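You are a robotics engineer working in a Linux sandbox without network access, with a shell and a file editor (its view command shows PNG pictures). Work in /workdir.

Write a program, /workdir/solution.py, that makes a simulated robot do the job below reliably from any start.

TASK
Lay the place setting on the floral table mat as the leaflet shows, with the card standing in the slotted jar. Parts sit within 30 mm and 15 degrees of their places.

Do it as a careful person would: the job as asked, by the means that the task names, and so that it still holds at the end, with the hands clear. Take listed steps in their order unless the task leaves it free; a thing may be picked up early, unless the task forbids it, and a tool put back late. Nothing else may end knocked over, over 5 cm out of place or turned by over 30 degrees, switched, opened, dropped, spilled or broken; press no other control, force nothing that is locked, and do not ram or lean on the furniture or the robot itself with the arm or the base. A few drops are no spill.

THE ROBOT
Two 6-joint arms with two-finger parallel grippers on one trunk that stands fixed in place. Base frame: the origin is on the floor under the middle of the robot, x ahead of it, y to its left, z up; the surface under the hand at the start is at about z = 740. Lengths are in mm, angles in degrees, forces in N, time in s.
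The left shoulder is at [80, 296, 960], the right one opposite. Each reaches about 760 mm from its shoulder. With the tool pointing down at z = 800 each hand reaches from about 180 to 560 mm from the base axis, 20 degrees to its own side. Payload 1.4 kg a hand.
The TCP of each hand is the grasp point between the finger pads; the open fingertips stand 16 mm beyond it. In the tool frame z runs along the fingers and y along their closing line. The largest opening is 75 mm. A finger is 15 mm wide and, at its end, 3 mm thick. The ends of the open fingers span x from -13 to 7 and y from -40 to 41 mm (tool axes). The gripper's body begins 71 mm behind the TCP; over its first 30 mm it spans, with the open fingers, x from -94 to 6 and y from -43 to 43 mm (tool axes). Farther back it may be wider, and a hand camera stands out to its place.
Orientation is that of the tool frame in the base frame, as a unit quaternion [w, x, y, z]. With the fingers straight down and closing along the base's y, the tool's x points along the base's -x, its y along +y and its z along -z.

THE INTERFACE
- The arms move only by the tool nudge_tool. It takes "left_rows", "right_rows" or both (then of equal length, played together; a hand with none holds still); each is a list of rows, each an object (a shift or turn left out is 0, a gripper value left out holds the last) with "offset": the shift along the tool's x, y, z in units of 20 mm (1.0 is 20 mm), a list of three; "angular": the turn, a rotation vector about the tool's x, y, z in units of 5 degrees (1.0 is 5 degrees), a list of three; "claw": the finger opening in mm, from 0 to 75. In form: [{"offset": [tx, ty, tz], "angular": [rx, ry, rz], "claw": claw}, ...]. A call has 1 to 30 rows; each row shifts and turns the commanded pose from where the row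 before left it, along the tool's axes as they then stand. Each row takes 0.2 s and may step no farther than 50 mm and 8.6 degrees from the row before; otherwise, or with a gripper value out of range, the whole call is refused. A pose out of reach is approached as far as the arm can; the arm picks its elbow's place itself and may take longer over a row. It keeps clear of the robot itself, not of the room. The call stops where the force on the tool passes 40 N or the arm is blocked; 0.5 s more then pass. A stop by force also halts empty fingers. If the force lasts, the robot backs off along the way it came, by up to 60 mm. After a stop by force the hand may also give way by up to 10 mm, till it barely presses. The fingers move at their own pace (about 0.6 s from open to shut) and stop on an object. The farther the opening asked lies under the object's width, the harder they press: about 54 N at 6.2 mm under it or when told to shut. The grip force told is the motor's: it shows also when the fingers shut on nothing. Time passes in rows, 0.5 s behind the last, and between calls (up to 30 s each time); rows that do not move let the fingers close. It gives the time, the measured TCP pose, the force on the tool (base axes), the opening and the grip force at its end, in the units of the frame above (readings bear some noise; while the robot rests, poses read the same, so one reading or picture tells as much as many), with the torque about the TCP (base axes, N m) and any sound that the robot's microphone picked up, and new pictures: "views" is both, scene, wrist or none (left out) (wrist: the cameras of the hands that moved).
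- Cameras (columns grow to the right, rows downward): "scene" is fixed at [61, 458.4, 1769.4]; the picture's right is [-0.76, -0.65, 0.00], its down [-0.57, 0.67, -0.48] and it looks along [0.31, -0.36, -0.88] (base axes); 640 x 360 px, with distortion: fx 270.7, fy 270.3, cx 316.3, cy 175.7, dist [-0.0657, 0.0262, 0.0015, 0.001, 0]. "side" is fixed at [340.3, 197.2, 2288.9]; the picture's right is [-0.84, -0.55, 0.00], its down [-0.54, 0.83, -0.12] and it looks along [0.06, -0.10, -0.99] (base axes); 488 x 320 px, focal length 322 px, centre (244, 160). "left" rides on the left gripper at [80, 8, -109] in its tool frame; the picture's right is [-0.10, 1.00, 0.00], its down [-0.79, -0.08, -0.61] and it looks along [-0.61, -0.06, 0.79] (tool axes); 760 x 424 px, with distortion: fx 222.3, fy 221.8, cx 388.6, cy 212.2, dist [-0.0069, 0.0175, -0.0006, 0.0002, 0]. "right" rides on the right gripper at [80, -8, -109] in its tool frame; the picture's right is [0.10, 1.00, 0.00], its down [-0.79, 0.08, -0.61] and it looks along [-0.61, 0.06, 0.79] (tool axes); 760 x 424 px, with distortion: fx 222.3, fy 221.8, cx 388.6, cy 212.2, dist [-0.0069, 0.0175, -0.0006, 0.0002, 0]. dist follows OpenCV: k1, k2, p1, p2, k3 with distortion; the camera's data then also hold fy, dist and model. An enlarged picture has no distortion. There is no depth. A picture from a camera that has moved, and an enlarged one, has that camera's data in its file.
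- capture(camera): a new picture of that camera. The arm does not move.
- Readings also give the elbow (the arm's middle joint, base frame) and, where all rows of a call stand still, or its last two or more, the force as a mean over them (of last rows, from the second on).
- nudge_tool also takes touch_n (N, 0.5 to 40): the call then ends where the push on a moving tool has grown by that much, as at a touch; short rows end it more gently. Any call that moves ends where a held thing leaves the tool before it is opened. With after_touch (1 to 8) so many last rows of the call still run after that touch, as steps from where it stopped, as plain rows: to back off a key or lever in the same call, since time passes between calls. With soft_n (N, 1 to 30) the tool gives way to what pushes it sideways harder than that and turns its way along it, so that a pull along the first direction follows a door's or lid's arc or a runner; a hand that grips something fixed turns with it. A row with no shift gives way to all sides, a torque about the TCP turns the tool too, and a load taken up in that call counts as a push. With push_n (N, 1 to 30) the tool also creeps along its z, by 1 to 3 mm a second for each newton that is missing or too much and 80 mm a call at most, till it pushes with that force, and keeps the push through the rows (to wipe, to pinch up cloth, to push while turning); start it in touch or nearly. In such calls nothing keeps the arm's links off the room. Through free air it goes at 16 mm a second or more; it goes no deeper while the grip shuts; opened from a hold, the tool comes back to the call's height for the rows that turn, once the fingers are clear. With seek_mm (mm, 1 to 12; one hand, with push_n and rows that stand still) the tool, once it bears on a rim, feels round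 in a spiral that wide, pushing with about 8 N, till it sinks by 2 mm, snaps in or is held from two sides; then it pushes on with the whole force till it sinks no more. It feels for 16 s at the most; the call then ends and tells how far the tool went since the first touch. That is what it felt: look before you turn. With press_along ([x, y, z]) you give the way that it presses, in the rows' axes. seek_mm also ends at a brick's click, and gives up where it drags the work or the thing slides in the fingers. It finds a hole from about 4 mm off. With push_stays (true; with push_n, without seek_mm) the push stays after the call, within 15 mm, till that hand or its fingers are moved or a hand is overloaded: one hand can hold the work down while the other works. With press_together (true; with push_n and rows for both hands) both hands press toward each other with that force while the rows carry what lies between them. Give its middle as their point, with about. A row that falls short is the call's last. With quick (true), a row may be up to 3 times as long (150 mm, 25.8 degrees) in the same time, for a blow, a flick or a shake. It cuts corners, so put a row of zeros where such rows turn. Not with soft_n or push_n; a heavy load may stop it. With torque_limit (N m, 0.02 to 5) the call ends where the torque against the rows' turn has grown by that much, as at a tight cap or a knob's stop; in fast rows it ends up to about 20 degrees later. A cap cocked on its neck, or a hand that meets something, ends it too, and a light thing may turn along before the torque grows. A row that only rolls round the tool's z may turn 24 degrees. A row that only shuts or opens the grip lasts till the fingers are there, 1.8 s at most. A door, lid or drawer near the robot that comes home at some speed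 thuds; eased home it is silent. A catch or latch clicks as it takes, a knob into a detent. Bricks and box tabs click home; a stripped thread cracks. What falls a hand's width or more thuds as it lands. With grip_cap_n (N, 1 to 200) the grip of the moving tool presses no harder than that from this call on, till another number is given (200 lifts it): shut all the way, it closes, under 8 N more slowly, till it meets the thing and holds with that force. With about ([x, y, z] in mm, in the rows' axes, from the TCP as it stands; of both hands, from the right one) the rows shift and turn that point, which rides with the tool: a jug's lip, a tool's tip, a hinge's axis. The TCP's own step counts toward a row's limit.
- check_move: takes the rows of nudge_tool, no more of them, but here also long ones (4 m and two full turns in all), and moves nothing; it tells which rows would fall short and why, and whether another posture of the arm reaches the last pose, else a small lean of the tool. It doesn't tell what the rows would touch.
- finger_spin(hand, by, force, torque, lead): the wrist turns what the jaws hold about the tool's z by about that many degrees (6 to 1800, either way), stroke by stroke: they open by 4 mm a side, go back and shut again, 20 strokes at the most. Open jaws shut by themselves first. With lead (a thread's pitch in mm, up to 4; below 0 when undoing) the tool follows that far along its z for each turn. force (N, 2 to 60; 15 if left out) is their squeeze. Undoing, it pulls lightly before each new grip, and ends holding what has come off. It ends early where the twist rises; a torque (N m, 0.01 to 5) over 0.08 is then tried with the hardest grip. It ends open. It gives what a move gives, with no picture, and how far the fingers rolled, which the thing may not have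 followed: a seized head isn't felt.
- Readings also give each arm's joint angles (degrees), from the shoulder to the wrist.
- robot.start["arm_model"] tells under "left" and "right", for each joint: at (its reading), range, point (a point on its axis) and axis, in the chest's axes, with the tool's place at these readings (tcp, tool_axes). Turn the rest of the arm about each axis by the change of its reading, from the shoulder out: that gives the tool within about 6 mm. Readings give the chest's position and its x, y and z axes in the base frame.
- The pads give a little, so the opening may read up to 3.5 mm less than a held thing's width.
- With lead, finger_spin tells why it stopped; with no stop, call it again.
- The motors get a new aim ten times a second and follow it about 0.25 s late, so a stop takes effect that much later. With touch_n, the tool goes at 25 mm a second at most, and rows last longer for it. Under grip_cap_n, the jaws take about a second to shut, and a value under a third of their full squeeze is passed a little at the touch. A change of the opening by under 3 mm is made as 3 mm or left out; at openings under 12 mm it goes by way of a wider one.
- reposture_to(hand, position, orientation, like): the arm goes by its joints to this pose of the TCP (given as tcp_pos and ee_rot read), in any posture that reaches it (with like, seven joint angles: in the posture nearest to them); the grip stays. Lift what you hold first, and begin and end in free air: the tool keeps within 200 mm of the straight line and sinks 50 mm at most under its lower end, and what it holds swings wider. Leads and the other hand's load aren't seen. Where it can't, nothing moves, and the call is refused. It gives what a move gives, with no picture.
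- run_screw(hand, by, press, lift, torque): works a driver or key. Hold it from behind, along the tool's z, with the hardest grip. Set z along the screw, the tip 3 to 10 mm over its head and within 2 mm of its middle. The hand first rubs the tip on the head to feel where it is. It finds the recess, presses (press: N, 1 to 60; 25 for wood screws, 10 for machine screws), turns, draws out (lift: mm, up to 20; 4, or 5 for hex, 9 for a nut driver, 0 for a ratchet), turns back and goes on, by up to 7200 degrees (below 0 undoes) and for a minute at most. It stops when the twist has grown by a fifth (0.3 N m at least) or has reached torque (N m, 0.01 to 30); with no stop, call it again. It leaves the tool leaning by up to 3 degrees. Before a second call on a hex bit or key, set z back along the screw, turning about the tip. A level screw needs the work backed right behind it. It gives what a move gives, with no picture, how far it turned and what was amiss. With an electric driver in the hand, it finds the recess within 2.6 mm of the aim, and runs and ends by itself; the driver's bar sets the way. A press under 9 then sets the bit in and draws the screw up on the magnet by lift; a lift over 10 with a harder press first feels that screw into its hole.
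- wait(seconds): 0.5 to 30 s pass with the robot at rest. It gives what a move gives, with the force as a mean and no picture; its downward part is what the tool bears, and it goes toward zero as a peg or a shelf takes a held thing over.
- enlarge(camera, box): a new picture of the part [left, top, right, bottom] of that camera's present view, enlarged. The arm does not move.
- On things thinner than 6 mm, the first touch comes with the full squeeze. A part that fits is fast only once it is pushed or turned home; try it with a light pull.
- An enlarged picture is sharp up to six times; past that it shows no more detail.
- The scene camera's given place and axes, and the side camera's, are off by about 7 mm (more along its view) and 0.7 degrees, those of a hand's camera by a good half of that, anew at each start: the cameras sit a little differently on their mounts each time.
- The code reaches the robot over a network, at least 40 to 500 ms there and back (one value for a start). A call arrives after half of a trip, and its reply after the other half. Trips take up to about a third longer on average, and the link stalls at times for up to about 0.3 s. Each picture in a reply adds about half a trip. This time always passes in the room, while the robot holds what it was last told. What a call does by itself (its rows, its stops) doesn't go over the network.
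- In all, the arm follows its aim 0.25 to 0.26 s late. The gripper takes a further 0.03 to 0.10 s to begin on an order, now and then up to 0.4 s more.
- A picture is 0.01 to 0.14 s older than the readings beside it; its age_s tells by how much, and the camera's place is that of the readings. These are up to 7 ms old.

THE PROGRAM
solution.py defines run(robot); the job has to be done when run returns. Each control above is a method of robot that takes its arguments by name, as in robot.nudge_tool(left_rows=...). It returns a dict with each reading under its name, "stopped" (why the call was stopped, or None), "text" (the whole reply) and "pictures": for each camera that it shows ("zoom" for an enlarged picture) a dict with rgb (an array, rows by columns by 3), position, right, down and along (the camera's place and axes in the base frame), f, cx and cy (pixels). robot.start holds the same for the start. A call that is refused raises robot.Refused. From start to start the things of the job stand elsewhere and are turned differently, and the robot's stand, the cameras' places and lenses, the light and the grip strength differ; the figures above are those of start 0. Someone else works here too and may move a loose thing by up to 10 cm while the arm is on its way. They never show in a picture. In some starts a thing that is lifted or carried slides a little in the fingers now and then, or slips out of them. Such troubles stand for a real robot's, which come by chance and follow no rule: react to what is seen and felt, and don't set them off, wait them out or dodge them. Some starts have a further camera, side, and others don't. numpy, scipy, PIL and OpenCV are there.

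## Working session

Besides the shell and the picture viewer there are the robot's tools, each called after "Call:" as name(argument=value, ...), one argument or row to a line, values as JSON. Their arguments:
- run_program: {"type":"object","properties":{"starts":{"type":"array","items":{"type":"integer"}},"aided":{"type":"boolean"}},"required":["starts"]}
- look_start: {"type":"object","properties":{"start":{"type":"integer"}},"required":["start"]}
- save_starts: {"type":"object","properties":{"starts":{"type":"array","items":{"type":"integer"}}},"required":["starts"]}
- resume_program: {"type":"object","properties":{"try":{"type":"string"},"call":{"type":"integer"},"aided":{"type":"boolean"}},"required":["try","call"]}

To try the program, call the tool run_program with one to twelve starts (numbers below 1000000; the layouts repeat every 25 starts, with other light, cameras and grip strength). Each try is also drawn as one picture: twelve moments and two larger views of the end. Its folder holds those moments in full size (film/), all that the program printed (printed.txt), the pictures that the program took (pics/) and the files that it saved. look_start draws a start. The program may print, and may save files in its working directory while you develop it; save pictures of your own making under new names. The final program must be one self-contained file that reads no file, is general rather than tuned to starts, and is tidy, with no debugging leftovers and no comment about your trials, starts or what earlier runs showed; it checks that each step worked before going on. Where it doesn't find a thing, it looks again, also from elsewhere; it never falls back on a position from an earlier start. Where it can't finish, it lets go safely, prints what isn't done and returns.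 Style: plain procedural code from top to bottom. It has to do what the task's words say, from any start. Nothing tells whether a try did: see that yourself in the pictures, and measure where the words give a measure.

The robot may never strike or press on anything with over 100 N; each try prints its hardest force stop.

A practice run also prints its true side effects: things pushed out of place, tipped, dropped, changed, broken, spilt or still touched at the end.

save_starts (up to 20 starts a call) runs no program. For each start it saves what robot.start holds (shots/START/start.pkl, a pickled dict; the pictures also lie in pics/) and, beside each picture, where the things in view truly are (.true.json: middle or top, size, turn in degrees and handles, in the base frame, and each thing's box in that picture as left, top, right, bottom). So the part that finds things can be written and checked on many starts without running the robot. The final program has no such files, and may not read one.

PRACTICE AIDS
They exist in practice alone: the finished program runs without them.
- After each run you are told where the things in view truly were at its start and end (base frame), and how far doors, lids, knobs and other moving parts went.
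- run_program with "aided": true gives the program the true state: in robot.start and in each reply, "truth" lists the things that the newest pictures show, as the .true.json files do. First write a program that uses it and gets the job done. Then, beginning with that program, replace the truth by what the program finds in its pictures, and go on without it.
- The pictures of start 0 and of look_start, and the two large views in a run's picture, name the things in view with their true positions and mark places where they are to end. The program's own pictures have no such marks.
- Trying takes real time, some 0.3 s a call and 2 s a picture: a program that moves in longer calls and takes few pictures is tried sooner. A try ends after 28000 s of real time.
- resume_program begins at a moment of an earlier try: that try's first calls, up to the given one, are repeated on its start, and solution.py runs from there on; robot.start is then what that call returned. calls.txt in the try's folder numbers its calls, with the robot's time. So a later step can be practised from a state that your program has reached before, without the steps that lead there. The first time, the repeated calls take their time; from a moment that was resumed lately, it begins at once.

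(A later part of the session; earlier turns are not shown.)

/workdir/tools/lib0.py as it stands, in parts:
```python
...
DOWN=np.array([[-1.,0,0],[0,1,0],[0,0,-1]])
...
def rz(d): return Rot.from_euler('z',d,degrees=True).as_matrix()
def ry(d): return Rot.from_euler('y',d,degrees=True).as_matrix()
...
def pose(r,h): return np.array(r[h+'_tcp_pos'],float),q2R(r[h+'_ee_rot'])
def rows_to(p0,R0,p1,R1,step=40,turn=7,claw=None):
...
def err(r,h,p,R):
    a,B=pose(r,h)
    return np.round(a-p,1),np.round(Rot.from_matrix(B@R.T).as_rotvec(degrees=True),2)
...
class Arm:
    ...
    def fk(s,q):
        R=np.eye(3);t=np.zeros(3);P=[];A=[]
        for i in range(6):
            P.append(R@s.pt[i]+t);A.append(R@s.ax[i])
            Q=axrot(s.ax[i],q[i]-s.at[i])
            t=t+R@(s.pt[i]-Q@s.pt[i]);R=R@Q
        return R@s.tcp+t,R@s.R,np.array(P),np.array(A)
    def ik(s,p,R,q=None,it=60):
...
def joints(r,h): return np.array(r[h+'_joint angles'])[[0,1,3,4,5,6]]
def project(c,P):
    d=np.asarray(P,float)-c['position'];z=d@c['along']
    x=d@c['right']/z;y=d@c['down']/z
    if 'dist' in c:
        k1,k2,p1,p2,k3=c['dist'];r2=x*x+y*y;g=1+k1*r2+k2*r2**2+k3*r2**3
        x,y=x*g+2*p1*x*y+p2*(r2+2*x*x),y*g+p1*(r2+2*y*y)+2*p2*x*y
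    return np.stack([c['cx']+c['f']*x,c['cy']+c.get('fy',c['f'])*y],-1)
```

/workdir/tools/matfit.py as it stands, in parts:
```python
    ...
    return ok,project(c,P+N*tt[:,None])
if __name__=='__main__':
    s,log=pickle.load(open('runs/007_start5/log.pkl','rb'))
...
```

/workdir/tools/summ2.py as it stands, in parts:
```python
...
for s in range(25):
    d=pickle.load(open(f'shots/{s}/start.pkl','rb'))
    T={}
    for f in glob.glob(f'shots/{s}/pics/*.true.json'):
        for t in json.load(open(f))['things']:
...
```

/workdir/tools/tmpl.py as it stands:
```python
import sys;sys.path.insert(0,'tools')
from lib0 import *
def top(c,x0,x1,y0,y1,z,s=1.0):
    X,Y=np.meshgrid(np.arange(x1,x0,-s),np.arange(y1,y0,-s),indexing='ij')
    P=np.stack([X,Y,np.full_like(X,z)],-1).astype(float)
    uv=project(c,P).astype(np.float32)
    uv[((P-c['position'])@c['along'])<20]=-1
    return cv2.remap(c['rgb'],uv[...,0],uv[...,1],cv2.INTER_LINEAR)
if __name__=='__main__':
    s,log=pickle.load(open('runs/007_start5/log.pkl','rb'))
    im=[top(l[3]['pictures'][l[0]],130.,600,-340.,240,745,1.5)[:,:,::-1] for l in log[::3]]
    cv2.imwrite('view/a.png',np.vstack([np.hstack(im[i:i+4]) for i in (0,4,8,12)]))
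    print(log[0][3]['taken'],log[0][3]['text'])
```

```bash
cd /workdir; cat > tools/fitmodel.py <<'E'
import sys;sys.path.insert(0,'tools')
from lib0 import *
from scipy.optimize import least_squares
np.set_printoptions(suppress=True,linewidth=200,precision=2)
out=pickle.load(open('view/calib.pkl','rb'))
import pickle as pk
def grav(arm,q):
    a,B,P,A=arm.fk(q)
    coms=[P[1],(P[1]+P[2])/2,(P[2]+P[3])/2,(P[3]+P[4])/2,P[4],a+B@[-35,0,-100]]
    m=[0,1.2,1.0,.4,.4,.8]
    return np.array([sum(A[j]@np.cross(coms[k]-P[j],[0,0,-9.81e-3*m[k]]) for k in range(j,6)) for j in range(6)])
for st,(s,L) in out.items():
    s0=pk.load(open(f'shots/{st}/start.pkl','rb'))
    for h in('left','right'):
        arm=Arm(s,h);p0,R0=pose(s,h);c=s0['pictures'][h]
        tc=R0.T@(c['position']-p0);Rc=R0.T@Rot.from_matrix(np.c_[c['right'],c['down'],c['along']]).as_matrix()
        D=[];q=None;qp=arm.at
        for hh,p,R,cp,cR,tp,tR in L:
            if hh!=h:continue
            Rr=cR@Rc.T;pr=cp-Rr@tc
            q,e=arm.ik(pr,Rr,q);D.append((q,grav(arm,q),tp,tR,np.sign(q-qp)));qp=q
        def res(x,mask):
            x=x*mask;o=[]
            for q,g,tp,tR,dr in D:
                a,B,_,_=arm.fk(q+x[:6]+x[6:12]*g+x[24:30]*np.tanh(g/.03)+x[30:36]*dr)
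                Q=Rot.from_rotvec(x[21:24],degrees=True).as_matrix();a=Q@(a-arm.pt[0])+arm.pt[0]+x[18:21];B=Q@B
                cp=a+B@(tc+x[12:15]);cR=B@Rot.from_rotvec(x[15:18],degrees=True).as_matrix()@Rc
                o.append(np.r_[cp-tp,4*Rot.from_matrix(cR@tR.T).as_rotvec(degrees=True)])
            return np.r_[np.ravel(o),x*np.r_[[.1]*6,[.2]*6,[.2]*3,[2]*3,[.2]*3,[1]*3,[.5]*12]]
        for name,idx in [('off+cam',[*range(6),*range(12,18)]),('+grav',range(18)),('+base',range(24)),('+backl',[*range(18),*range(24,30)]),('+dir',[*range(18),*range(24,36)])]:
            mask=np.zeros(36);mask[list(idx)]=1
            r=least_squares(res,np.zeros(36),args=(mask,),max_nfev=6)
            e=r.fun[:-36].reshape(-1,6);x=r.x
            print(st,h,name,'rms',np.sqrt((e[:,:3]**2).sum(1).mean()).round(2),np.sqrt((e[:,3:]**2).sum(1).mean()/16).round(2),'off',x[:6],'g',x[7:12],'cam',x[12:18],*(['base',x[18:24]] if mask[18] else []),*(['bl',x[25:30]] if mask[24] else []),*(['dir',x[30:]] if mask[30] else []))
E
time python3 tools/fitmodel.py
```

```text
5 left off+cam rms 1.63 0.39 off [ 0.57  0.26 -0.16  0.28  2.23  1.48] g [-1.62 -1.61 -4.02 -0.65  1.71] cam [-3.4  -1.73 -2.72 -0.   -0.14  0.03]
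5 left +grav rms 1.55 0.34 off [ 0.55 -0.41 -2.21  0.28  2.21  1.47] g [ 0.07  0.35  0.33  0.02 -0.95] cam [-3.38 -1.7  -1.79 -0.02 -0.15  0.03]
5 left +base rms 0.9 0.17 off [ 0.22  0.16  0.15 -0.01  1.38  1.41] g [0.04 0.06 0.34 0.87 0.89] cam [-3.32 -0.84 -2.24  0.04 -0.13  0.01] base [ 1.81 -2.25  0.31  0.16 -1.09 -0.  ]
5 left +backl rms 1.51 0.33 off [ 0.56 -0.39 -2.07  0.2   2.21  1.47] g [ 0.07  0.35  0.31 -1.32  2.53] cam [-3.39 -1.68 -1.88 -0.01 -0.13  0.03] bl [-0.02 -0.08  0.06  0.25 -0.18]
5 left +dir rms 1.42 0.31 off [ 0.58 -0.27 -1.89  0.11  2.2   1.48] g [ 0.06  0.3   0.41 -1.09  2.34] cam [-3.18 -1.68 -2.04 -0.02 -0.16  0.03] bl [-0.01 -0.08  0.1   0.21 -0.18] dir [-0.11  0.1   0.07  0.06 -0.02 -0.01]
5 right off+cam rms 3.72 0.29 off [ 0.63  1.48 -2.39  3.3   2.48 -4.75] g [2.34 0.21 0.04 3.63 2.08] cam [ 0.49 -2.88  1.95 -0.13  0.37  0.05]
5 right +grav rms 3.36 0.33 off [ 0.58  1.89 -5.28  3.2   2.55 -4.8 ] g [-0.04  0.51  0.41 -0.28  0.34] cam [ 0.47 -2.34  2.15 -0.23  0.33  0.04]
5 right +base rms 1.12 0.14 off [ 0.82 -0.14 -0.46  2.49  1.99 -4.44] g [0.05 0.08 0.75 0.89 1.66] cam [ 2.18 -1.61 -1.44 -0.25  0.27  0.02] base [11.28  3.36 -2.54 -0.21 -0.8   0.01]
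5 right +backl rms 3.31 0.33 off [ 0.58  1.78 -5.79  3.33  2.55 -4.8 ] g [-0.04  0.64  0.6  -1.11  1.3 ] cam [ 0.48 -2.33  2.36 -0.23  0.29  0.04] bl [ 0.07 -0.23 -0.17  0.21 -0.02]
5 right +dir rms 3.05 0.34 off [ 0.61  1.63 -6.21  3.25  2.58 -4.76] g [-0.01  0.72  0.82 -1.51 -0.38] cam [ 0.32 -2.25  1.83 -0.22  0.2   0.04] bl [ 0.06 -0.25 -0.24  0.29  0.01] dir [-0.15  0.03  0.17  0.2  -0.07 -0.03]
2 left off+cam rms 2.46 0.4 off [-0.19  0.6  -0.5   0.85  0.27 -0.56] g [-4.77 -2.97  2.57 -0.91  0.44] cam [-1.42 -2.   -2.78  0.36 -0.21  0.04]
2 left +grav rms 2.36 0.36 off [-0.19 -0.05 -2.82  0.93  0.29 -0.56] g [ 0.07  0.4   0.25 -0.16 -0.01] cam [-1.38 -1.95 -1.95  0.37 -0.22  0.04]
2 left +base rms 1.01 0.2 off [-0.05  0.25  0.39  0.31 -0.47 -0.24] g [ 0.05  0.04  0.47  0.95 -0.09] cam [-1.15 -1.31 -3.21  0.34 -0.2   0.03] base [ 5.25 -0.69  0.02  0.2  -1.19  0.  ]
2 left +backl rms 2.38 0.34 off [-0.19 -0.06 -2.53  0.92  0.28 -0.56] g [ 0.07  0.37  0.31 -1.09  1.34] cam [-1.38 -1.95 -1.92  0.37 -0.22  0.04] bl [-0.   -0.1  -0.01  0.21 -0.07]
2 left +dir rms 2.25 0.32 off [-0.19  0.11 -2.46  0.94  0.29 -0.56] g [ 0.06  0.35  0.26 -1.19  1.08] cam [-1.18 -1.94 -2.13  0.37 -0.3   0.04] bl [ 0.   -0.1   0.02  0.19 -0.03] dir [-0.13  0.07  0.02 -0.   -0.11  0.01]
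2 right off+cam rms 3.63 0.39 off [-0.22  1.06 -1.33  2.36  1.76 -0.98] g [-2.07  1.18  0.86 -2.53 -1.  ] cam [ 1.48 -2.18 -3.85  0.03  0.12  0.04]
2 right +grav rms 3.04 0.42 off [-0.2   1.57 -6.63  2.54  1.76 -0.94] g [-0.05  0.96 -0.36  0.09 -0.68] cam [ 1.61 -2.19 -4.05  0.04  0.04  0.04]
2 right +base rms 1.09 0.19 off [ 0.19 -0.37  0.33  1.92  1.11 -0.43] g [0.05 0.03 0.54 0.82 1.49] cam [ 3.17 -1.36 -5.9  -0.02 -0.    0.02] base [11.01  1.36 -2.83 -0.36 -0.85  0.  ]
2 right +backl rms 2.98 0.41 off [-0.2   1.53 -6.37  2.54  1.77 -0.94] g [-0.05  0.95 -0.42 -1.63  0.  ] cam [ 1.53 -2.15 -3.97  0.01 -0.02  0.04] bl [ 0.06 -0.25  0.06  0.41 -0.03]
2 right +dir rms 2.67 0.4 off [-0.17  1.43 -6.53  2.48  1.79 -0.89] g [-0.02  0.97 -0.61 -1.76 -2.58] cam [ 1.74 -2.21 -4.56  0.03 -0.03  0.04] bl [ 0.06 -0.26  0.15  0.4   0.03] dir [-0.18  0.04  0.17  0.01 -0.07 -0.11]
7 left off+cam rms 3.89 0.65 off [ 0.83 -0.56  1.74 -2.57  0.78  1.07] g [-7.44  3.06 -0.4  -0.19 -4.53] cam [ 1.11 -0.78 -6.62  0.16  0.17  0.02]
7 left +grav rms 3.14 0.64 off [ 0.85 -2.28  3.17 -2.55  0.77  1.11] g [ 0.18 -0.29  0.8   0.23 -2.16] cam [ 1.55 -0.48 -4.72  0.16  0.26  0.01]
7 left +base rms 1.05 0.21 off [ 0.11  0.62  0.38 -2.03 -0.19  0.7 ] g [ 0.05  0.    0.5   0.98 -0.47] cam [ 1.46  0.5  -2.51  0.21  0.2  -0.01] base [-5.48 -0.06  0.99  0.2  -1.43 -0.  ]
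7 left +backl rms 3.15 0.63 off [ 0.85 -2.2   3.2  -2.58  0.77  1.11] g [ 0.18 -0.31  0.82 -0.61  0.23] cam [ 1.55 -0.49 -4.71  0.16  0.26  0.01] bl [-0.09  0.13  0.01  0.19 -0.12]
7 left +dir rms 3.11 0.63 off [ 0.85 -2.15  2.89 -2.54  0.77  1.12] g [ 0.17 -0.25  0.85 -0.58  0.08] cam [ 1.44 -0.47 -4.6   0.16  0.23  0.01] bl [-0.09  0.12 -0.02  0.16 -0.09] dir [ 0.03  0.04 -0.06 -0.04 -0.03  0.02]
7 right off+cam rms 6.35 0.74 off [ 1.17 -2.73  4.34 -6.19  0.19  1.67] g [-1.71  1.9   3.09  1.92 -2.72] cam [  4.27  -1.   -10.9    0.54  -0.41   0.02]
7 right +grav rms 5.36 0.79 off [ 1.13 -5.2   8.12 -6.15  0.21  1.67] g [ 0.25 -0.72  1.33  0.65  6.74] cam [ 4.22 -1.21 -8.32  0.47 -0.44  0.02]
7 right +base rms 1.09 0.16 off [-0.08 -0.14  0.38 -4.62 -0.58  0.78] g [0.06 0.01 0.45 1.1  2.15] cam [ 2.81 -4.79 -3.49  0.17 -0.27  0.1 ] base [-17.09  -2.09   1.07  -0.01  -1.24  -0.  ]
7 right +backl rms 5.33 0.78 off [ 1.14 -4.94  8.37 -6.36  0.25  1.69] g [ 0.24 -0.81  1.09  1.29  8.43] cam [ 4.07 -1.15 -8.58  0.43 -0.44  0.02] bl [-0.2   0.33  0.25 -0.16 -0.14]
7 right +dir rms 5.1 0.8 off [ 1.13 -4.95  9.24 -6.48  0.29  1.69] g [ 0.25 -0.95  1.73  1.49  9.98] cam [ 3.94 -1.14 -8.58  0.37 -0.51  0.02] bl [-0.2   0.37  0.07 -0.16 -0.13] dir [ 0.03 -0.22 -0.25  0.09  0.08  0.02]
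real	1m36.081s
user	1m35.196s
sys	0m0.137s
```

```bash
cd /workdir; cat > tools/lib1.py <<'E'
class Dev:
    def __init__(s,robot):
        s.robot=robot;s.r=robot.start
        s.arms={h:Arm(s.r,h) for h in ('left','right')}
        s.cmd={h:pose(s.r,h) for h in ('left','right')}
        s.T={}
        s.f=open('log.txt','w')
        s.upd(s.r)
    def upd(s,r):
        for t in r.get('truth',[]): s.T[t['name']]=t
    def c(s,n): return np.array(s.T[n]['centre'],float)
    def p(s,*a): print(*a,file=s.f,flush=True)
    def go(s,h,p,R,step=40,turn=7,claw=None,**k):
        p=np.array(p,float)
        rows=rows_to(*s.cmd[h],p,R,step,turn,claw)
        for i in range(0,len(rows),30):
            s.r=r=s.robot.nudge_tool(**{h+'_rows':rows[i:i+30]},**k)
            if r['stopped']:break
        s.cmd[h]=(p,R);s.upd(r)
        s.p(h,p.round(1),*err(r,h,p,R),r['stopped'],'F',r[h+'_force'],'T',r[h+'_torque'],'q',joints(r,h),'op',r[h+'_opening'],r[h+'_grip_force'],r['clock'],[l for l in r['text'].split('\n') if 'reach' in l or 'sound' in l or 'stop' in l])
        if 'reach' in r['text'] or r['stopped']: s.cmd[h]=pose(r,h)
        return r
    def claw(s,h,w,n=1,**k):
        s.r=r=s.robot.nudge_tool(**{h+'_rows':[{'claw':w}]*n},**k);s.upd(r)
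        s.p(h,'claw',w,*err(r,h,*s.cmd[h]),r['stopped'],'F',r[h+'_force'],'T',r[h+'_torque'],'op',r[h+'_opening'],r[h+'_grip_force'],r['clock'])
        return r
    def zoom(s,cam,P,half):
        r=s.robot.capture(camera=cam);s.upd(r);c=r['pictures'][cam];H,W=c['rgb'].shape[:2]
        u=project(c,P);hx=half;hy=half*H/W
        u=np.clip(u,[hx,hy],[W-hx,H-hy])
        return s.robot.enlarge(camera=cam,box=[int(u[0]-hx),int(u[1]-hy),int(u[0]+hx),int(u[1]+hy)])
E
cat tools/lib0.py tools/lib1.py > solution.py; cat >> solution.py <<'E'
def side(az,pitch,roll): # tool z along azimuth, pitched down; closing line vertical
    z=rz(az)@ry(pitch)@np.array([1.,0,0]);x=roll*rz(az)@np.array([0,1.,0])
    return np.c_[x,np.cross(z,x),z]
def run(robot):
    d=Dev(robot)
    d.go('right',[300,-480,1000],rz(-35)@DOWN)
    J=d.c('slotted jar');C=d.c('green-edged card')
    d.go('left',J+[-30,0,140],ry(-10)@DOWN);d.zoom('left',J,64)
    d.go('left',J+[20,0,90],ry(-10)@DOWN);d.zoom('left',J,64)
    d.go('left',J+[-30,0,100],ry(-10)@DOWN);d.zoom('left',C,64)
    d.go('left',J+[-30,0,140],rz(-60)@ry(-20)@DOWN)
    d.go('left',J+[0,50,70],rz(-60)@ry(-20)@DOWN);d.zoom('left',J,64)
    d.go('left',J+[-30,0,140],ry(-10)@DOWN)
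    F=d.c('bamboo fork')
    d.go('left',F+[50,0,120],ry(-20)@DOWN);d.zoom('left',F,150)
    F=d.c('bamboo spoon')
    d.go('left',F+[-10,0,130],ry(-25)@DOWN);d.zoom('left',F,150)
    d.go('left',[380,300,980],DOWN);d.zoom('left',d.c('blue-rimmed plate'),200)
    d.go('left',[300,480,1000],rz(35)@DOWN)
    d.go('right',[380,-350,980],DOWN);d.zoom('right',d.c('small lattice plate'),200)
    d.zoom('right',d.c('blue floral bowl'),100)
    d.go('right',[380,-100,980],rz(40)@DOWN)
    P=d.c('blue-rimmed plate')
    d.go('right',P+[0,-250,130],side(90,25,1))
    d.go('right',P+[0,-200,15],side(90,20,1));d.zoom('right',P,200)
    d.zoom('right',P+[-130,0,0],64)
E
python3 - <<'E'
import sys;sys.path.insert(0,'/workdir')
from solution import *
s=pickle.load(open('/workdir/shots/5/start.pkl','rb'))
a=Arm(s,'right')
for roll in (1,-1):
    print(a.ik(np.array([328,153,795.]),side(90,20,roll)))
E
```

```text
(array([ 43.56145422,  56.54320471, 107.56703746, -46.27006215,
        47.09000167,  70.21568118]), np.float64(0.0007211100019060067))
(array([  52.95143759,   51.90212916,  124.16883175,  -61.55832952,
         55.52503056, -104.48032774]), np.float64(0.001216171695935279))
```

Call:
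run_program(
  starts=[5],
  aided=true,
)

```text
start 5: the program ran to its end; ended at 29 s after 37 calls; force stops 0; side effects: lay mat is still touched; picture: runs/008_start5/film.png
truly, at the start (base frame, mm): blue-rimmed plate middle [328.0, 353.0, 780.0], turned -96.0 degrees; small lattice plate middle [257.0, -419.0, 780.0], turned -65.0 degrees; blue floral bowl middle [513.0, -355.0, 774.0], turned 161.0 degrees; bamboo fork middle [518.0, 399.0, 764.0], turned 180.0 degrees; bamboo spoon middle [655.0, 314.0, 746.0], turned 170.0 degrees; green glass middle [692.0, -477.0, 790.0], turned 62.0 degrees; slotted jar middle [527.0, 229.0, 761.0], turned -111.0 degrees; green-edged card middle [607.0, 208.0, 774.0], turned -75.0 degrees; plate riser middle [328.0, 353.0, 755.0], turned -96.0 degrees; cutlery rest middle [545.0, 396.0, 749.0], turned -90.0 degrees; floral table mat middle [366.0, -50.0, 742.0], turned -90.0 degrees; card block middle [607.0, 208.0, 750.0], turned -75.0 degrees; place setting leaflet middle [721.0, -89.0, 873.0], turned -89.0 degrees
truly, at the end (base frame, mm): blue-rimmed plate middle [328.0, 353.0, 780.0], turned -96.0 degrees; small lattice plate middle [257.0, -419.0, 780.0], turned -65.0 degrees; blue floral bowl middle [513.0, -355.0, 774.0], turned 161.0 degrees; bamboo fork middle [518.0, 399.0, 764.0], turned 180.0 degrees; bamboo spoon middle [655.0, 314.0, 746.0], turned 170.0 degrees; green glass middle [692.0, -477.0, 790.0], turned 62.0 degrees; slotted jar middle [527.0, 229.0, 761.0], turned -111.0 degrees; green-edged card middle [607.0, 208.0, 774.0], turned -75.0 degrees; plate riser middle [328.0, 353.0, 755.0], turned -96.0 degrees; floral table mat middle [366.0, -49.0, 742.0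], turned -90.0 degrees; card block middle [607.0, 208.0, 750.0], turned -75.0 degrees; cutlery rest middle [545.0, 396.0, 749.0], turned -90.0 degrees; place setting leaflet middle [721.0, -89.0, 873.0], turned -89.0 degrees
```

```bash
cd /workdir; cat > tools/zm.py <<'E'
import cv2,glob,numpy as np,sys,os
# usage: zm.py rundir pattern cols start count [flip]
d=sys.argv[1]
if d=='last': d=sorted(glob.glob('runs/*'),key=os.path.getmtime)[-1]
f=sorted(glob.glob(d+'/pics/'+sys.argv[2]+'.png'));cols=int(sys.argv[3])
f=f[int(sys.argv[4]):int(sys.argv[4])+int(sys.argv[5])]
ims=[]
for x in f:
    i=cv2.imread(x)
    if i.shape[1]==760 and len(sys.argv)<=6: i=i[::-1,::-1]
    i=cv2.resize(i,(760,424));cv2.putText(i,os.path.basename(x),(3,15),0,.5,(0,255,0));ims.append(i)
while len(ims)%cols: ims.append(np.zeros_like(ims[0]))
cv2.imwrite('view/a.png',np.vstack([np.hstack(ims[i:i+cols]) for i in range(0,len(ims),cols)]))
print(d,len(f))
E
python3 tools/zm.py last '*zoom' 2 0 6; cp view/a.png view/b.png;  python3 tools/zm.py last '*zoom' 2 6 6; cat runs/008*/log.txt
```

```text
runs/008_start5 6
runs/008_start5 5
right [ 300. -480. 1000.] [-2.1 -0.1 -1.4] [0.03 0.11 0.09] None F [1.1, -0.2, 0.3] T [-0.01, 0.02, -0.04] q [-36.8  15.7  82.4  81.9  90.1  -1.8] op 74.9 0.1 1.8 []
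left [497. 229. 901.] [-0.5  0.6  2. ] [-0.09  0.24 -0.24] None F [-4.5, 0.5, -0.6] T [-0.01, -0.05, -0.03] q [ 8.8 40.8 65.7 63.8 91.4  8.5] op 74.9 0.0 3.4 []
left [547. 229. 851.] [-0.4 -0.7  1.9] [-0.24 -0.1   0.09] None F [-4.7, 0.8, -0.5] T [0.0, -0.03, 0.05] q [ 8.1 56.7 48.7 64.5 91.2  8. ] op 74.9 0.1 4.7 []
left [497. 229. 861.] [0.8 0.3 0.8] [-0.1   0.24 -0.12] None F [4.3, -0.6, 0.8] T [-0.01, 0.06, -0.04] q [ 8.8 42.5 72.3 55.5 91.4  8.6] op 74.9 0.1 5.9 []
left [497. 229. 901.] [-0.2 -0.3 -3.8] [0.28 0.31 0.08] None F [2.1, -0.4, 0.3] T [-0.02, -0.02, 0.04] q [  7.7  34.4  77.8  55.7  74.5 -50.5] op 74.9 0.0 8.6 []
left [527. 279. 831.] [-0.7 -1.1  1.2] [0.2  0.22 0.19] None F [-3.1, -0.1, 0.2] T [0.03, 0.05, 0.03] q [  1.2  44.2  76.4  49.   73.2 -57.1] op 74.9 0.1 9.7 []
left [497. 229. 901.] [1.1 0.3 1.5] [-0.1  -0.44 -0.12] None F [2.0, -0.6, -0.3] T [-0.03, -0.03, -0.03] q [ 8.9 40.6 66.3 62.9 91.4  8.6] op 74.9 0.0 12.4 []
left [568. 399. 884.] [-3.   1.7  1.8] [ 0.19 -0.04  0.27] None F [-6.5, -1.3, -1.5] T [-0.01, -0.06, 0.05] q [-11.6  49.8  54.8  55.6  86.3 -10.7] op 74.9 0.1 14.0 []
left [645. 314. 876.] [-13.2  14.9   1.4] [-0.09  0.18 -0.14] None F [-0.7, -0.4, -0.3] T [0.04, -0.05, -0.02] q [-3.1 69.6 20.  65.7 88.6 -2.9] op 74.9 0.1 15.4 ["left hand out of reach, approached as far as the arm can: row 3 (row 3: the arm can't take that pose from this posture; short by 20.0 mm and 1.0 degrees)"]
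left [380. 300. 980.] [ 2.1 -1.2  0.7] [0.   0.57 0.  ] None F [1.1, 0.5, -0.6] T [0.03, -0.02, -0.03] q [ 0.2 21.5 78.9 80.2 90.   0.1] op 74.9 0.0 17.9 []
left [ 300.  480. 1000.] [-0.3 -2.2  4.1] [0.16 0.65 0.17] None F [-2.0, -2.9, -1.4] T [-0.03, -0.01, 0.05] q [-36.2  16.2  80.5  83.7  90.5  -0.9] op 74.9 0.0 19.8 []
right [ 380. -350.  980.] [-2.3 -2.8  1.8] [ 0.11  0.   -0.34] None F [1.1, 0.9, 0.0] T [0.02, 0.02, -0.03] q [-8.4 20.8 79.5 79.7 89.9 -8.1] op 74.9 0.0 21.4 []
right [ 380. -100.  980.] [ 0.2  0.5 -0.7] [ 0.29 -0.14 -0.27] None F [-4.0, -2.3, -3.3] T [0.01, -0.03, -0.06] q [32.8 35.2 58.5 86.1 89.8 -6.9] op 74.9 0.2 23.9 []
right [328. 103. 910.] [2.6 0.6 3.8] [ 0.09 -0.45 -0.15] None F [1.0, -0.2, 1.1] T [-0.01, -0.01, 0.02] q [ 38.9  29.4 114.4 -17.5  45.4  62.3] op 74.9 0.0 26.6 []
right [328. 153. 795.] [ 3.6  0.4 11.9] [ 1.04 -0.85 -0.18] None F [0.1, -2.2, 3.9] T [-0.13, 0.06, 0.04] q [ 43.3  55.1 107.9 -46.7  46.9  70.4] op 74.9 0.1 28.0 []
```

View /workdir/view/b.png

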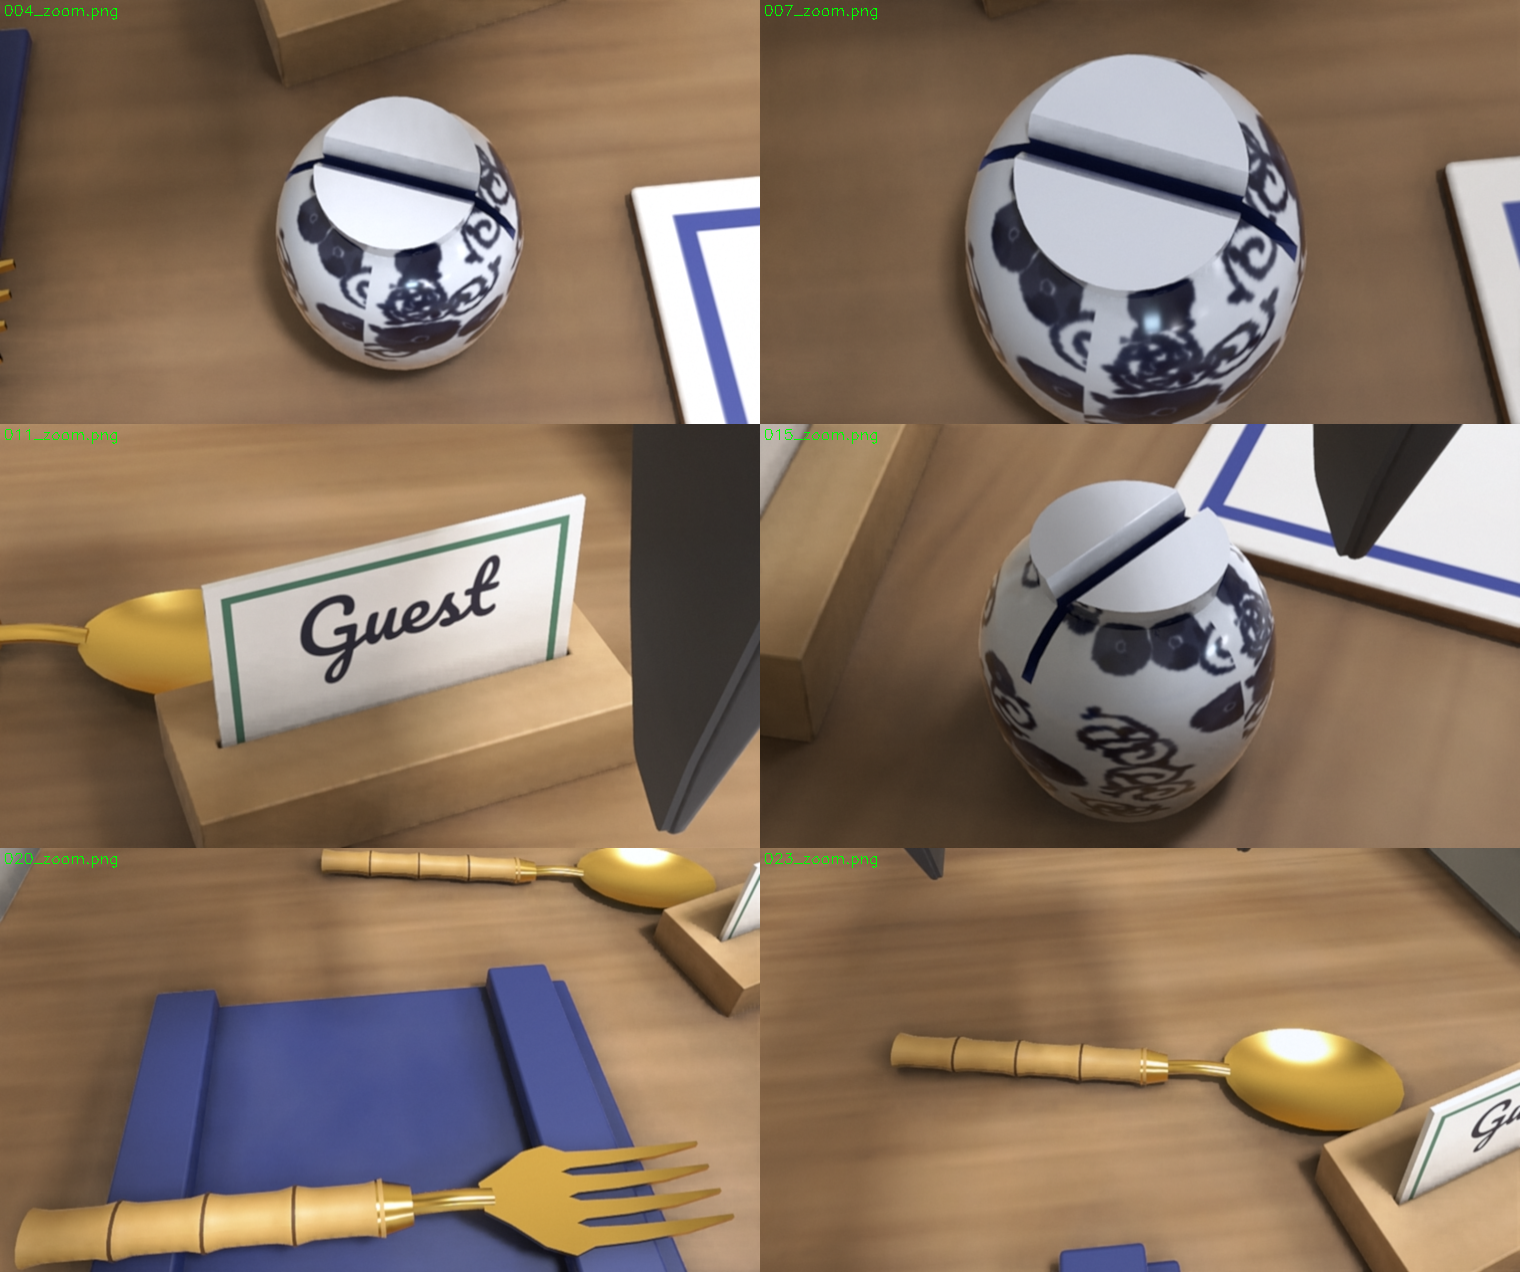

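View /workdir/view/a.png

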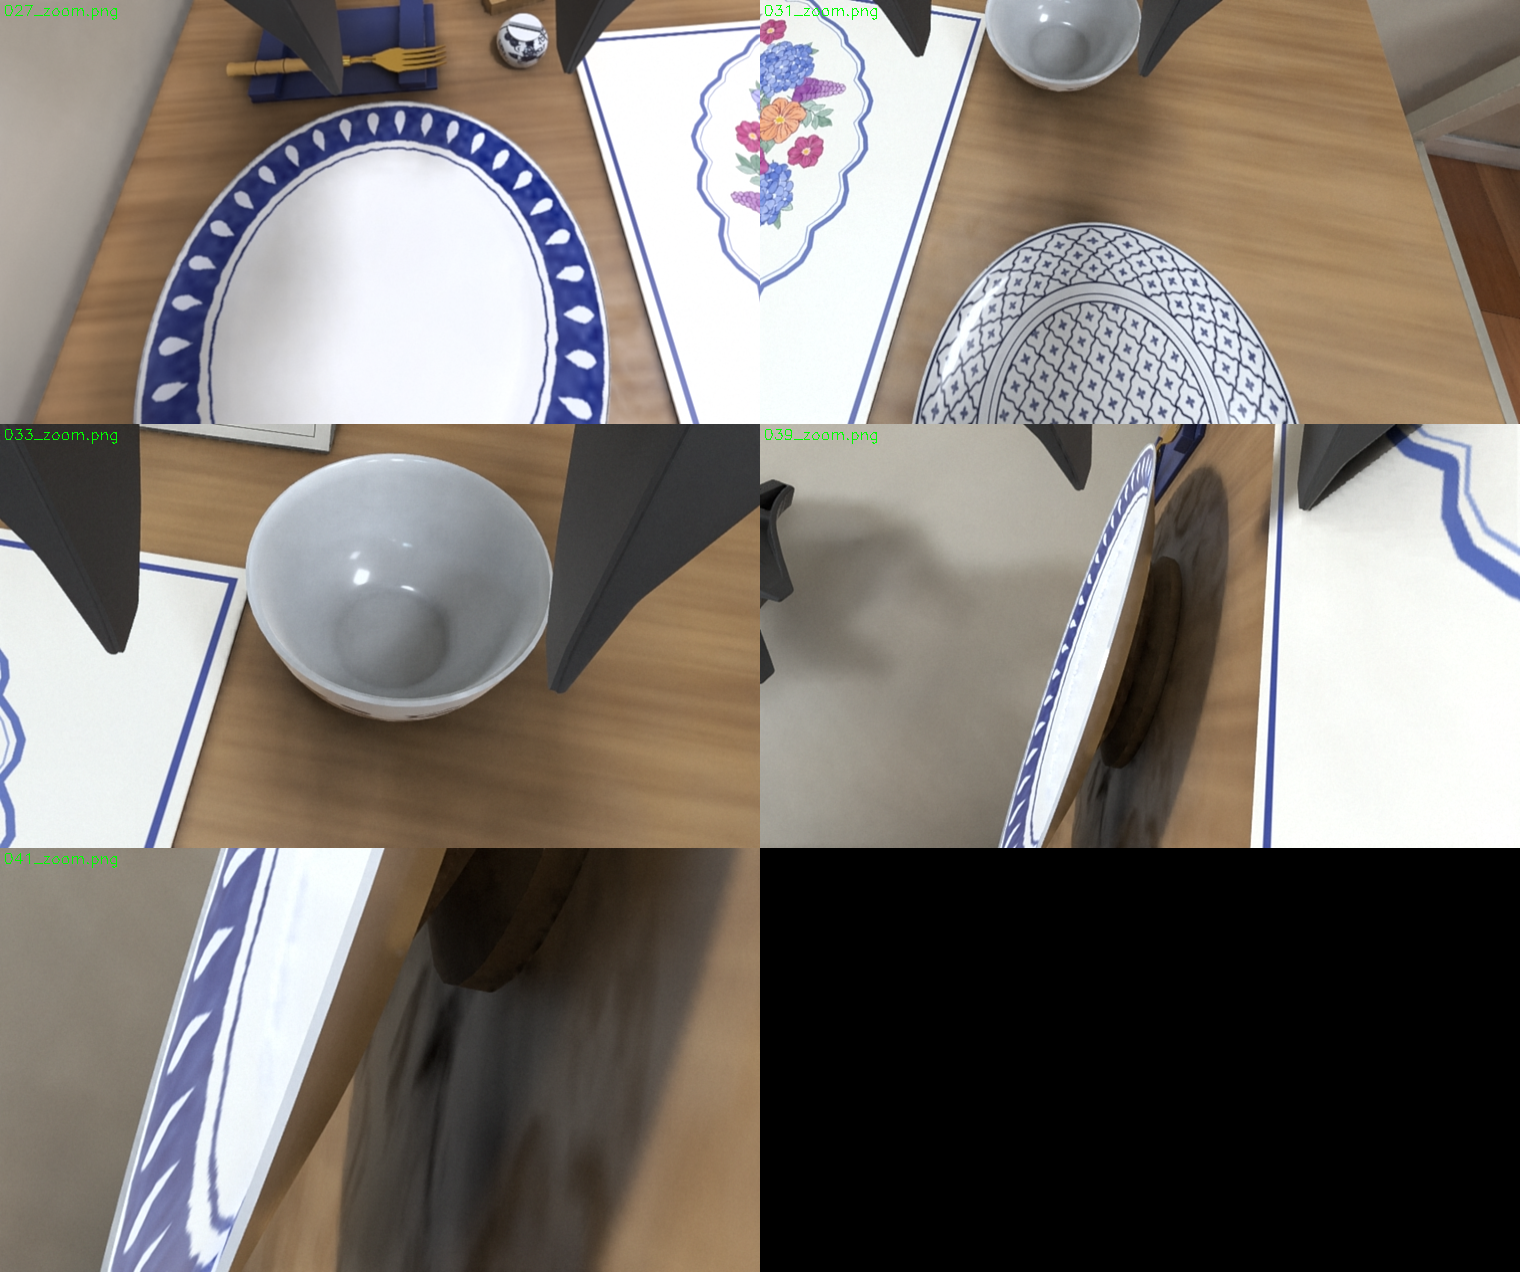

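```bash
cd /workdir; cat > tools/rooms.py <<'E'
import sys;sys.path.insert(0,'tools')
from matfit import *
import json,glob
def truth(s):
    T={}
    for f in glob.glob(f'shots/{s}/pics/*.true.json'):
        for t in json.load(open(f))['things']: T[t['name']]=t
    return T
if __name__=='__main__':
  ims=[]
  for s in map(int,sys.argv[2:]):
    d=pickle.load(open(f'shots/{s}/start.pkl','rb'));T=truth(s)
    m=T['floral table mat']['centre']
    I=top(d['pictures'][sys.argv[1]],-100.,1000,m[1]-800,m[1]+800,740,2.)[:,:,::-1].copy()
    for x in range(0,1000,100): cv2.line(I,(0,(1000-x)//2),(8,(1000-x)//2),(0,255,0));cv2.putText(I,str(x),(10,(1000-x)//2),0,.35,(0,255,0))
    for y in range(-700,800,100): cv2.line(I,((800-y)//2,0),((800-y)//2,8),(0,255,0));cv2.putText(I,str(y),((800-y)//2-10,20),0,.35,(0,255,0))
    cv2.putText(I,f'{s} {m[:2]}',(100,540),0,.6,(0,255,0),2)
    ims.append(I)
  cv2.imwrite('view/a.png',np.vstack([np.hstack(ims[i:i+2]) for i in range(0,len(ims),2)]))
E
python3 tools/rooms.py scene 1 10 20 21 23 19
```

```text
(no output)
```

View /workdir/view/a.png

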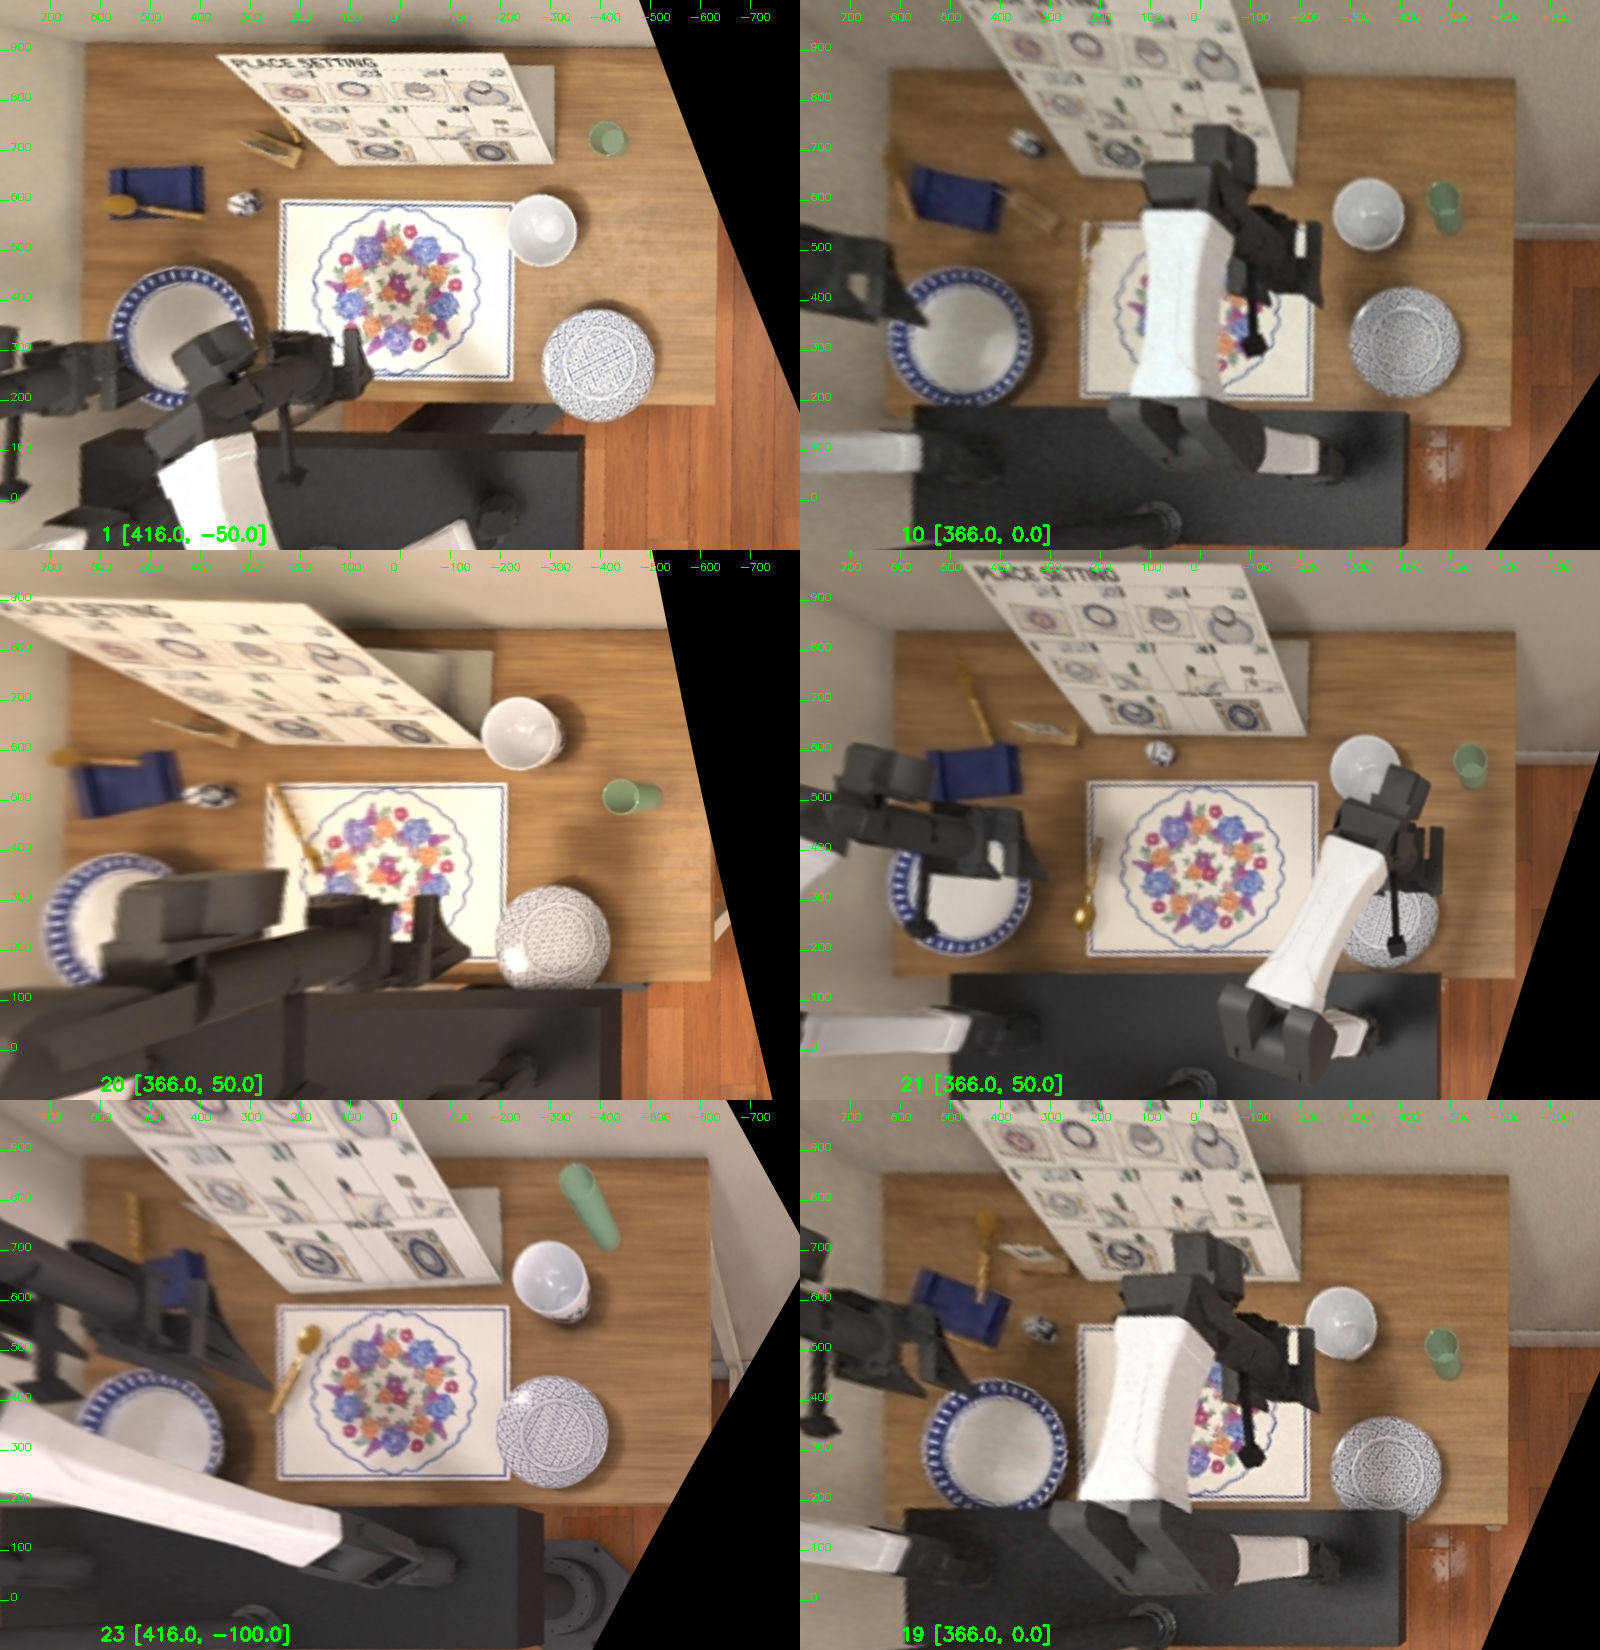

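```bash
cd /workdir; cat tools/lib0.py tools/lib1.py > solution.py; cat >> solution.py <<'E'
def run(robot):
    d=Dev(robot)
    sc=robot.start['pictures']['scene']
    d.go('right',[250,-520,900],rz(-45)@DOWN)
    p=np.array([420,80,880.])
    v=p+[0,0,90]-sc['position'];v/=np.linalg.norm(v)
    z=np.array([0,0,-1.]);z-=v*(v@z);z/=np.linalg.norm(z)
    out=[]
    for name,R in (('y',np.c_[np.cross(v,z),v,z]),('x',np.c_[-v,np.cross(z,-v),z])):
        print(d.arms['left'].ik(p,R))
        d.go('left',p,R,claw=75)
        for w in (75,4):
            d.claw('left',w)
            r=d.zoom('scene',p+R@[0,0,-110],110)
            out.append((name,w,pose(d.r,'left'),joints(d.r,'left'),r['pictures']['zoom']))
    pickle.dump(out,open('out.pkl','wb'))
E
```

```text
(no output)
```

Call:
run_program(
  starts=[2],
)

```text
start 2: the program ran to its end; ended at 14 s after 15 calls; force stops 0; side effects: none; picture: runs/009_start2/film.png
truly, at the start (base frame, mm): blue-rimmed plate middle [266.0, 363.0, 780.0], turned -87.0 degrees; small lattice plate middle [310.0, -322.0, 780.0], turned -72.0 degrees; blue floral bowl middle [588.0, -337.0, 774.0], turned -107.0 degrees; bamboo fork middle [522.0, 501.0, 764.0], turned 180.0 degrees; bamboo spoon middle [642.0, 466.0, 746.0], turned -175.0 degrees; green glass middle [498.0, -540.0, 790.0], turned -154.0 degrees; slotted jar middle [485.0, 354.0, 761.0], turned -58.0 degrees; green-edged card middle [571.0, 299.0, 774.0], turned -97.0 degrees; plate riser middle [310.0, -322.0, 755.0], turned -72.0 degrees; card block middle [571.0, 299.0, 750.0], turned -97.0 degrees; cutlery rest middle [549.0, 498.0, 749.0], turned -90.0 degrees; floral table mat middle [366.0, 0.0, 742.0], turned -90.0 degrees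; place setting leaflet middle [698.0, 16.0, 873.0], turned -87.0 degrees
truly, at the end (base frame, mm): blue-rimmed plate middle [266.0, 363.0, 780.0], turned -87.0 degrees; small lattice plate middle [310.0, -322.0, 780.0], turned -72.0 degrees; blue floral bowl middle [588.0, -337.0, 774.0], turned -107.0 degrees; bamboo fork middle [522.0, 501.0, 764.0], turned 180.0 degrees; bamboo spoon middle [642.0, 466.0, 746.0], turned -175.0 degrees; green glass middle [498.0, -540.0, 790.0], turned -154.0 degrees; slotted jar middle [485.0, 354.0, 761.0], turned -58.0 degrees; green-edged card middle [571.0, 299.0, 774.0], turned -97.0 degrees; floral table mat middle [366.0, 0.0, 742.0], turned -90.0 degrees; plate riser middle [310.0, -322.0, 755.0], turned -72.0 degrees; place setting leaflet middle [698.0, 16.0, 873.0], turned -87.0 degrees; card block middle [571.0, 299.0, 750.0], turned -97.0 degrees; plate riser middle [266.0, 363.0, 755.0], turned -87.0 degrees
(array([18.56379246, 30.02772876, 95.49836869, 38.17733087, 64.47572499,
       34.14810892]), np.float64(0.008019016611465826))
(array([ 16.81649271,  21.2731201 , 114.23559888,  29.01072566,
        63.99419961, 118.        ]), np.float64(15.292814607457872))
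```

```bash
cd /workdir; cat runs/009*/log.txt; cat > tools/handview.py <<'E'
import sys;sys.path.insert(0,'tools')
from lib0 import *
out=pickle.load(open('runs/009_start2/out.pkl','rb'))
ims=[]
for name,w,(p,R),q,c in out:
    S=2
    A,Z=np.meshgrid(np.arange(-170,170,1/S),np.arange(-270,40,1/S))
    P=p+(A[...,None]*R[:,0 if name=='y' else 1]+Z[...,None]*R[:,2])
    if name=='x':P=P+R[:,0]*-30
    uv=project(c,P).astype(np.float32)
    I=cv2.remap(c['rgb'],uv[...,0],uv[...,1],cv2.INTER_CUBIC)[:,:,::-1]
    I=(255*(I/255.)**.6).astype(np.uint8).copy()
    for a in range(-160,161,20):
        cv2.line(I,((a+170)*S,0),((a+170)*S,620),(0,200,0) if a%100==0 else (140,190,140),1);cv2.putText(I,str(a),((a+170)*S-10,12),0,.35,(0,0,255))
    for a in range(-260,41,20):
        cv2.line(I,(0,(a+270)*S),(680,(a+270)*S),(0,200,0) if a%100==0 else (140,190,140),1);cv2.putText(I,str(a),(0,(a+270)*S),0,.35,(0,0,255))
    ims.append(I)
cv2.imwrite('view/a.png',np.vstack([np.hstack(ims[:2]),np.hstack(ims[2:])]))
E
python3 tools/handview.py
```

```text
right [ 250. -520.  900.] [-2.2  0.7  0.5] [-0.12  0.3  -0.03] None F [-0.6, 0.7, 0.9] T [0.02, -0.02, -0.03] q [-48.7  15.8 104.9  59.4  90.3  -3.6] op 75.1 0.1 2.1 []
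left [420.  80. 880.] [-2.5  0.  -0.9] [0.04 0.01 0.13] None F [-3.2, 1.8, 0.5] T [0.07, -0.02, -0.06] q [18.7 29.5 96.5 37.6 64.6 34.4] op 75.1 0.1 4.4 []
left claw 75 [-2.4  0.3 -0.7] [ 0.05 -0.1   0.16] None F [-0.2, 0.7, -0.4] T [0.04, -0.06, -0.02] op 75.1 0.1 5.2
left claw 4 [-2.5 -0.3 -0.6] [ 0.05 -0.13  0.05] None F [0.5, -0.3, -0.5] T [0.02, -0.02, 0.03] op 3.5 0.0 7.0
left [420.  80. 880.] [ 1.8  1.7 -1.9] [ 0.43 -1.68 -3.86] None F [0.6, 0.1, -1.5] T [0.02, -0.04, 0.01] q [ 16.2  22.6 112.7  30.   63.7 117.2] op 74.8 0.1 10.8 ['left hand out of reach, approached as far as the arm can: row 13 (row 13: joint 6 at its end (1 is at the shoulder); short by 2.0 mm and 4.0 degrees)']
left claw 75 [0. 0. 0.] [ 0.08 -0.07  0.02] None F [0.1, -0.9, 0.1] T [0.01, -0.02, -0.02] op 74.8 0.2 11.6
left claw 4 [-1.7  0.4 -0.3] [0.06 0.17 0.29] None F [0.8, 0.0, 0.3] T [0.0, 0.0, 0.02] op 3.5 0.0 13.4
```

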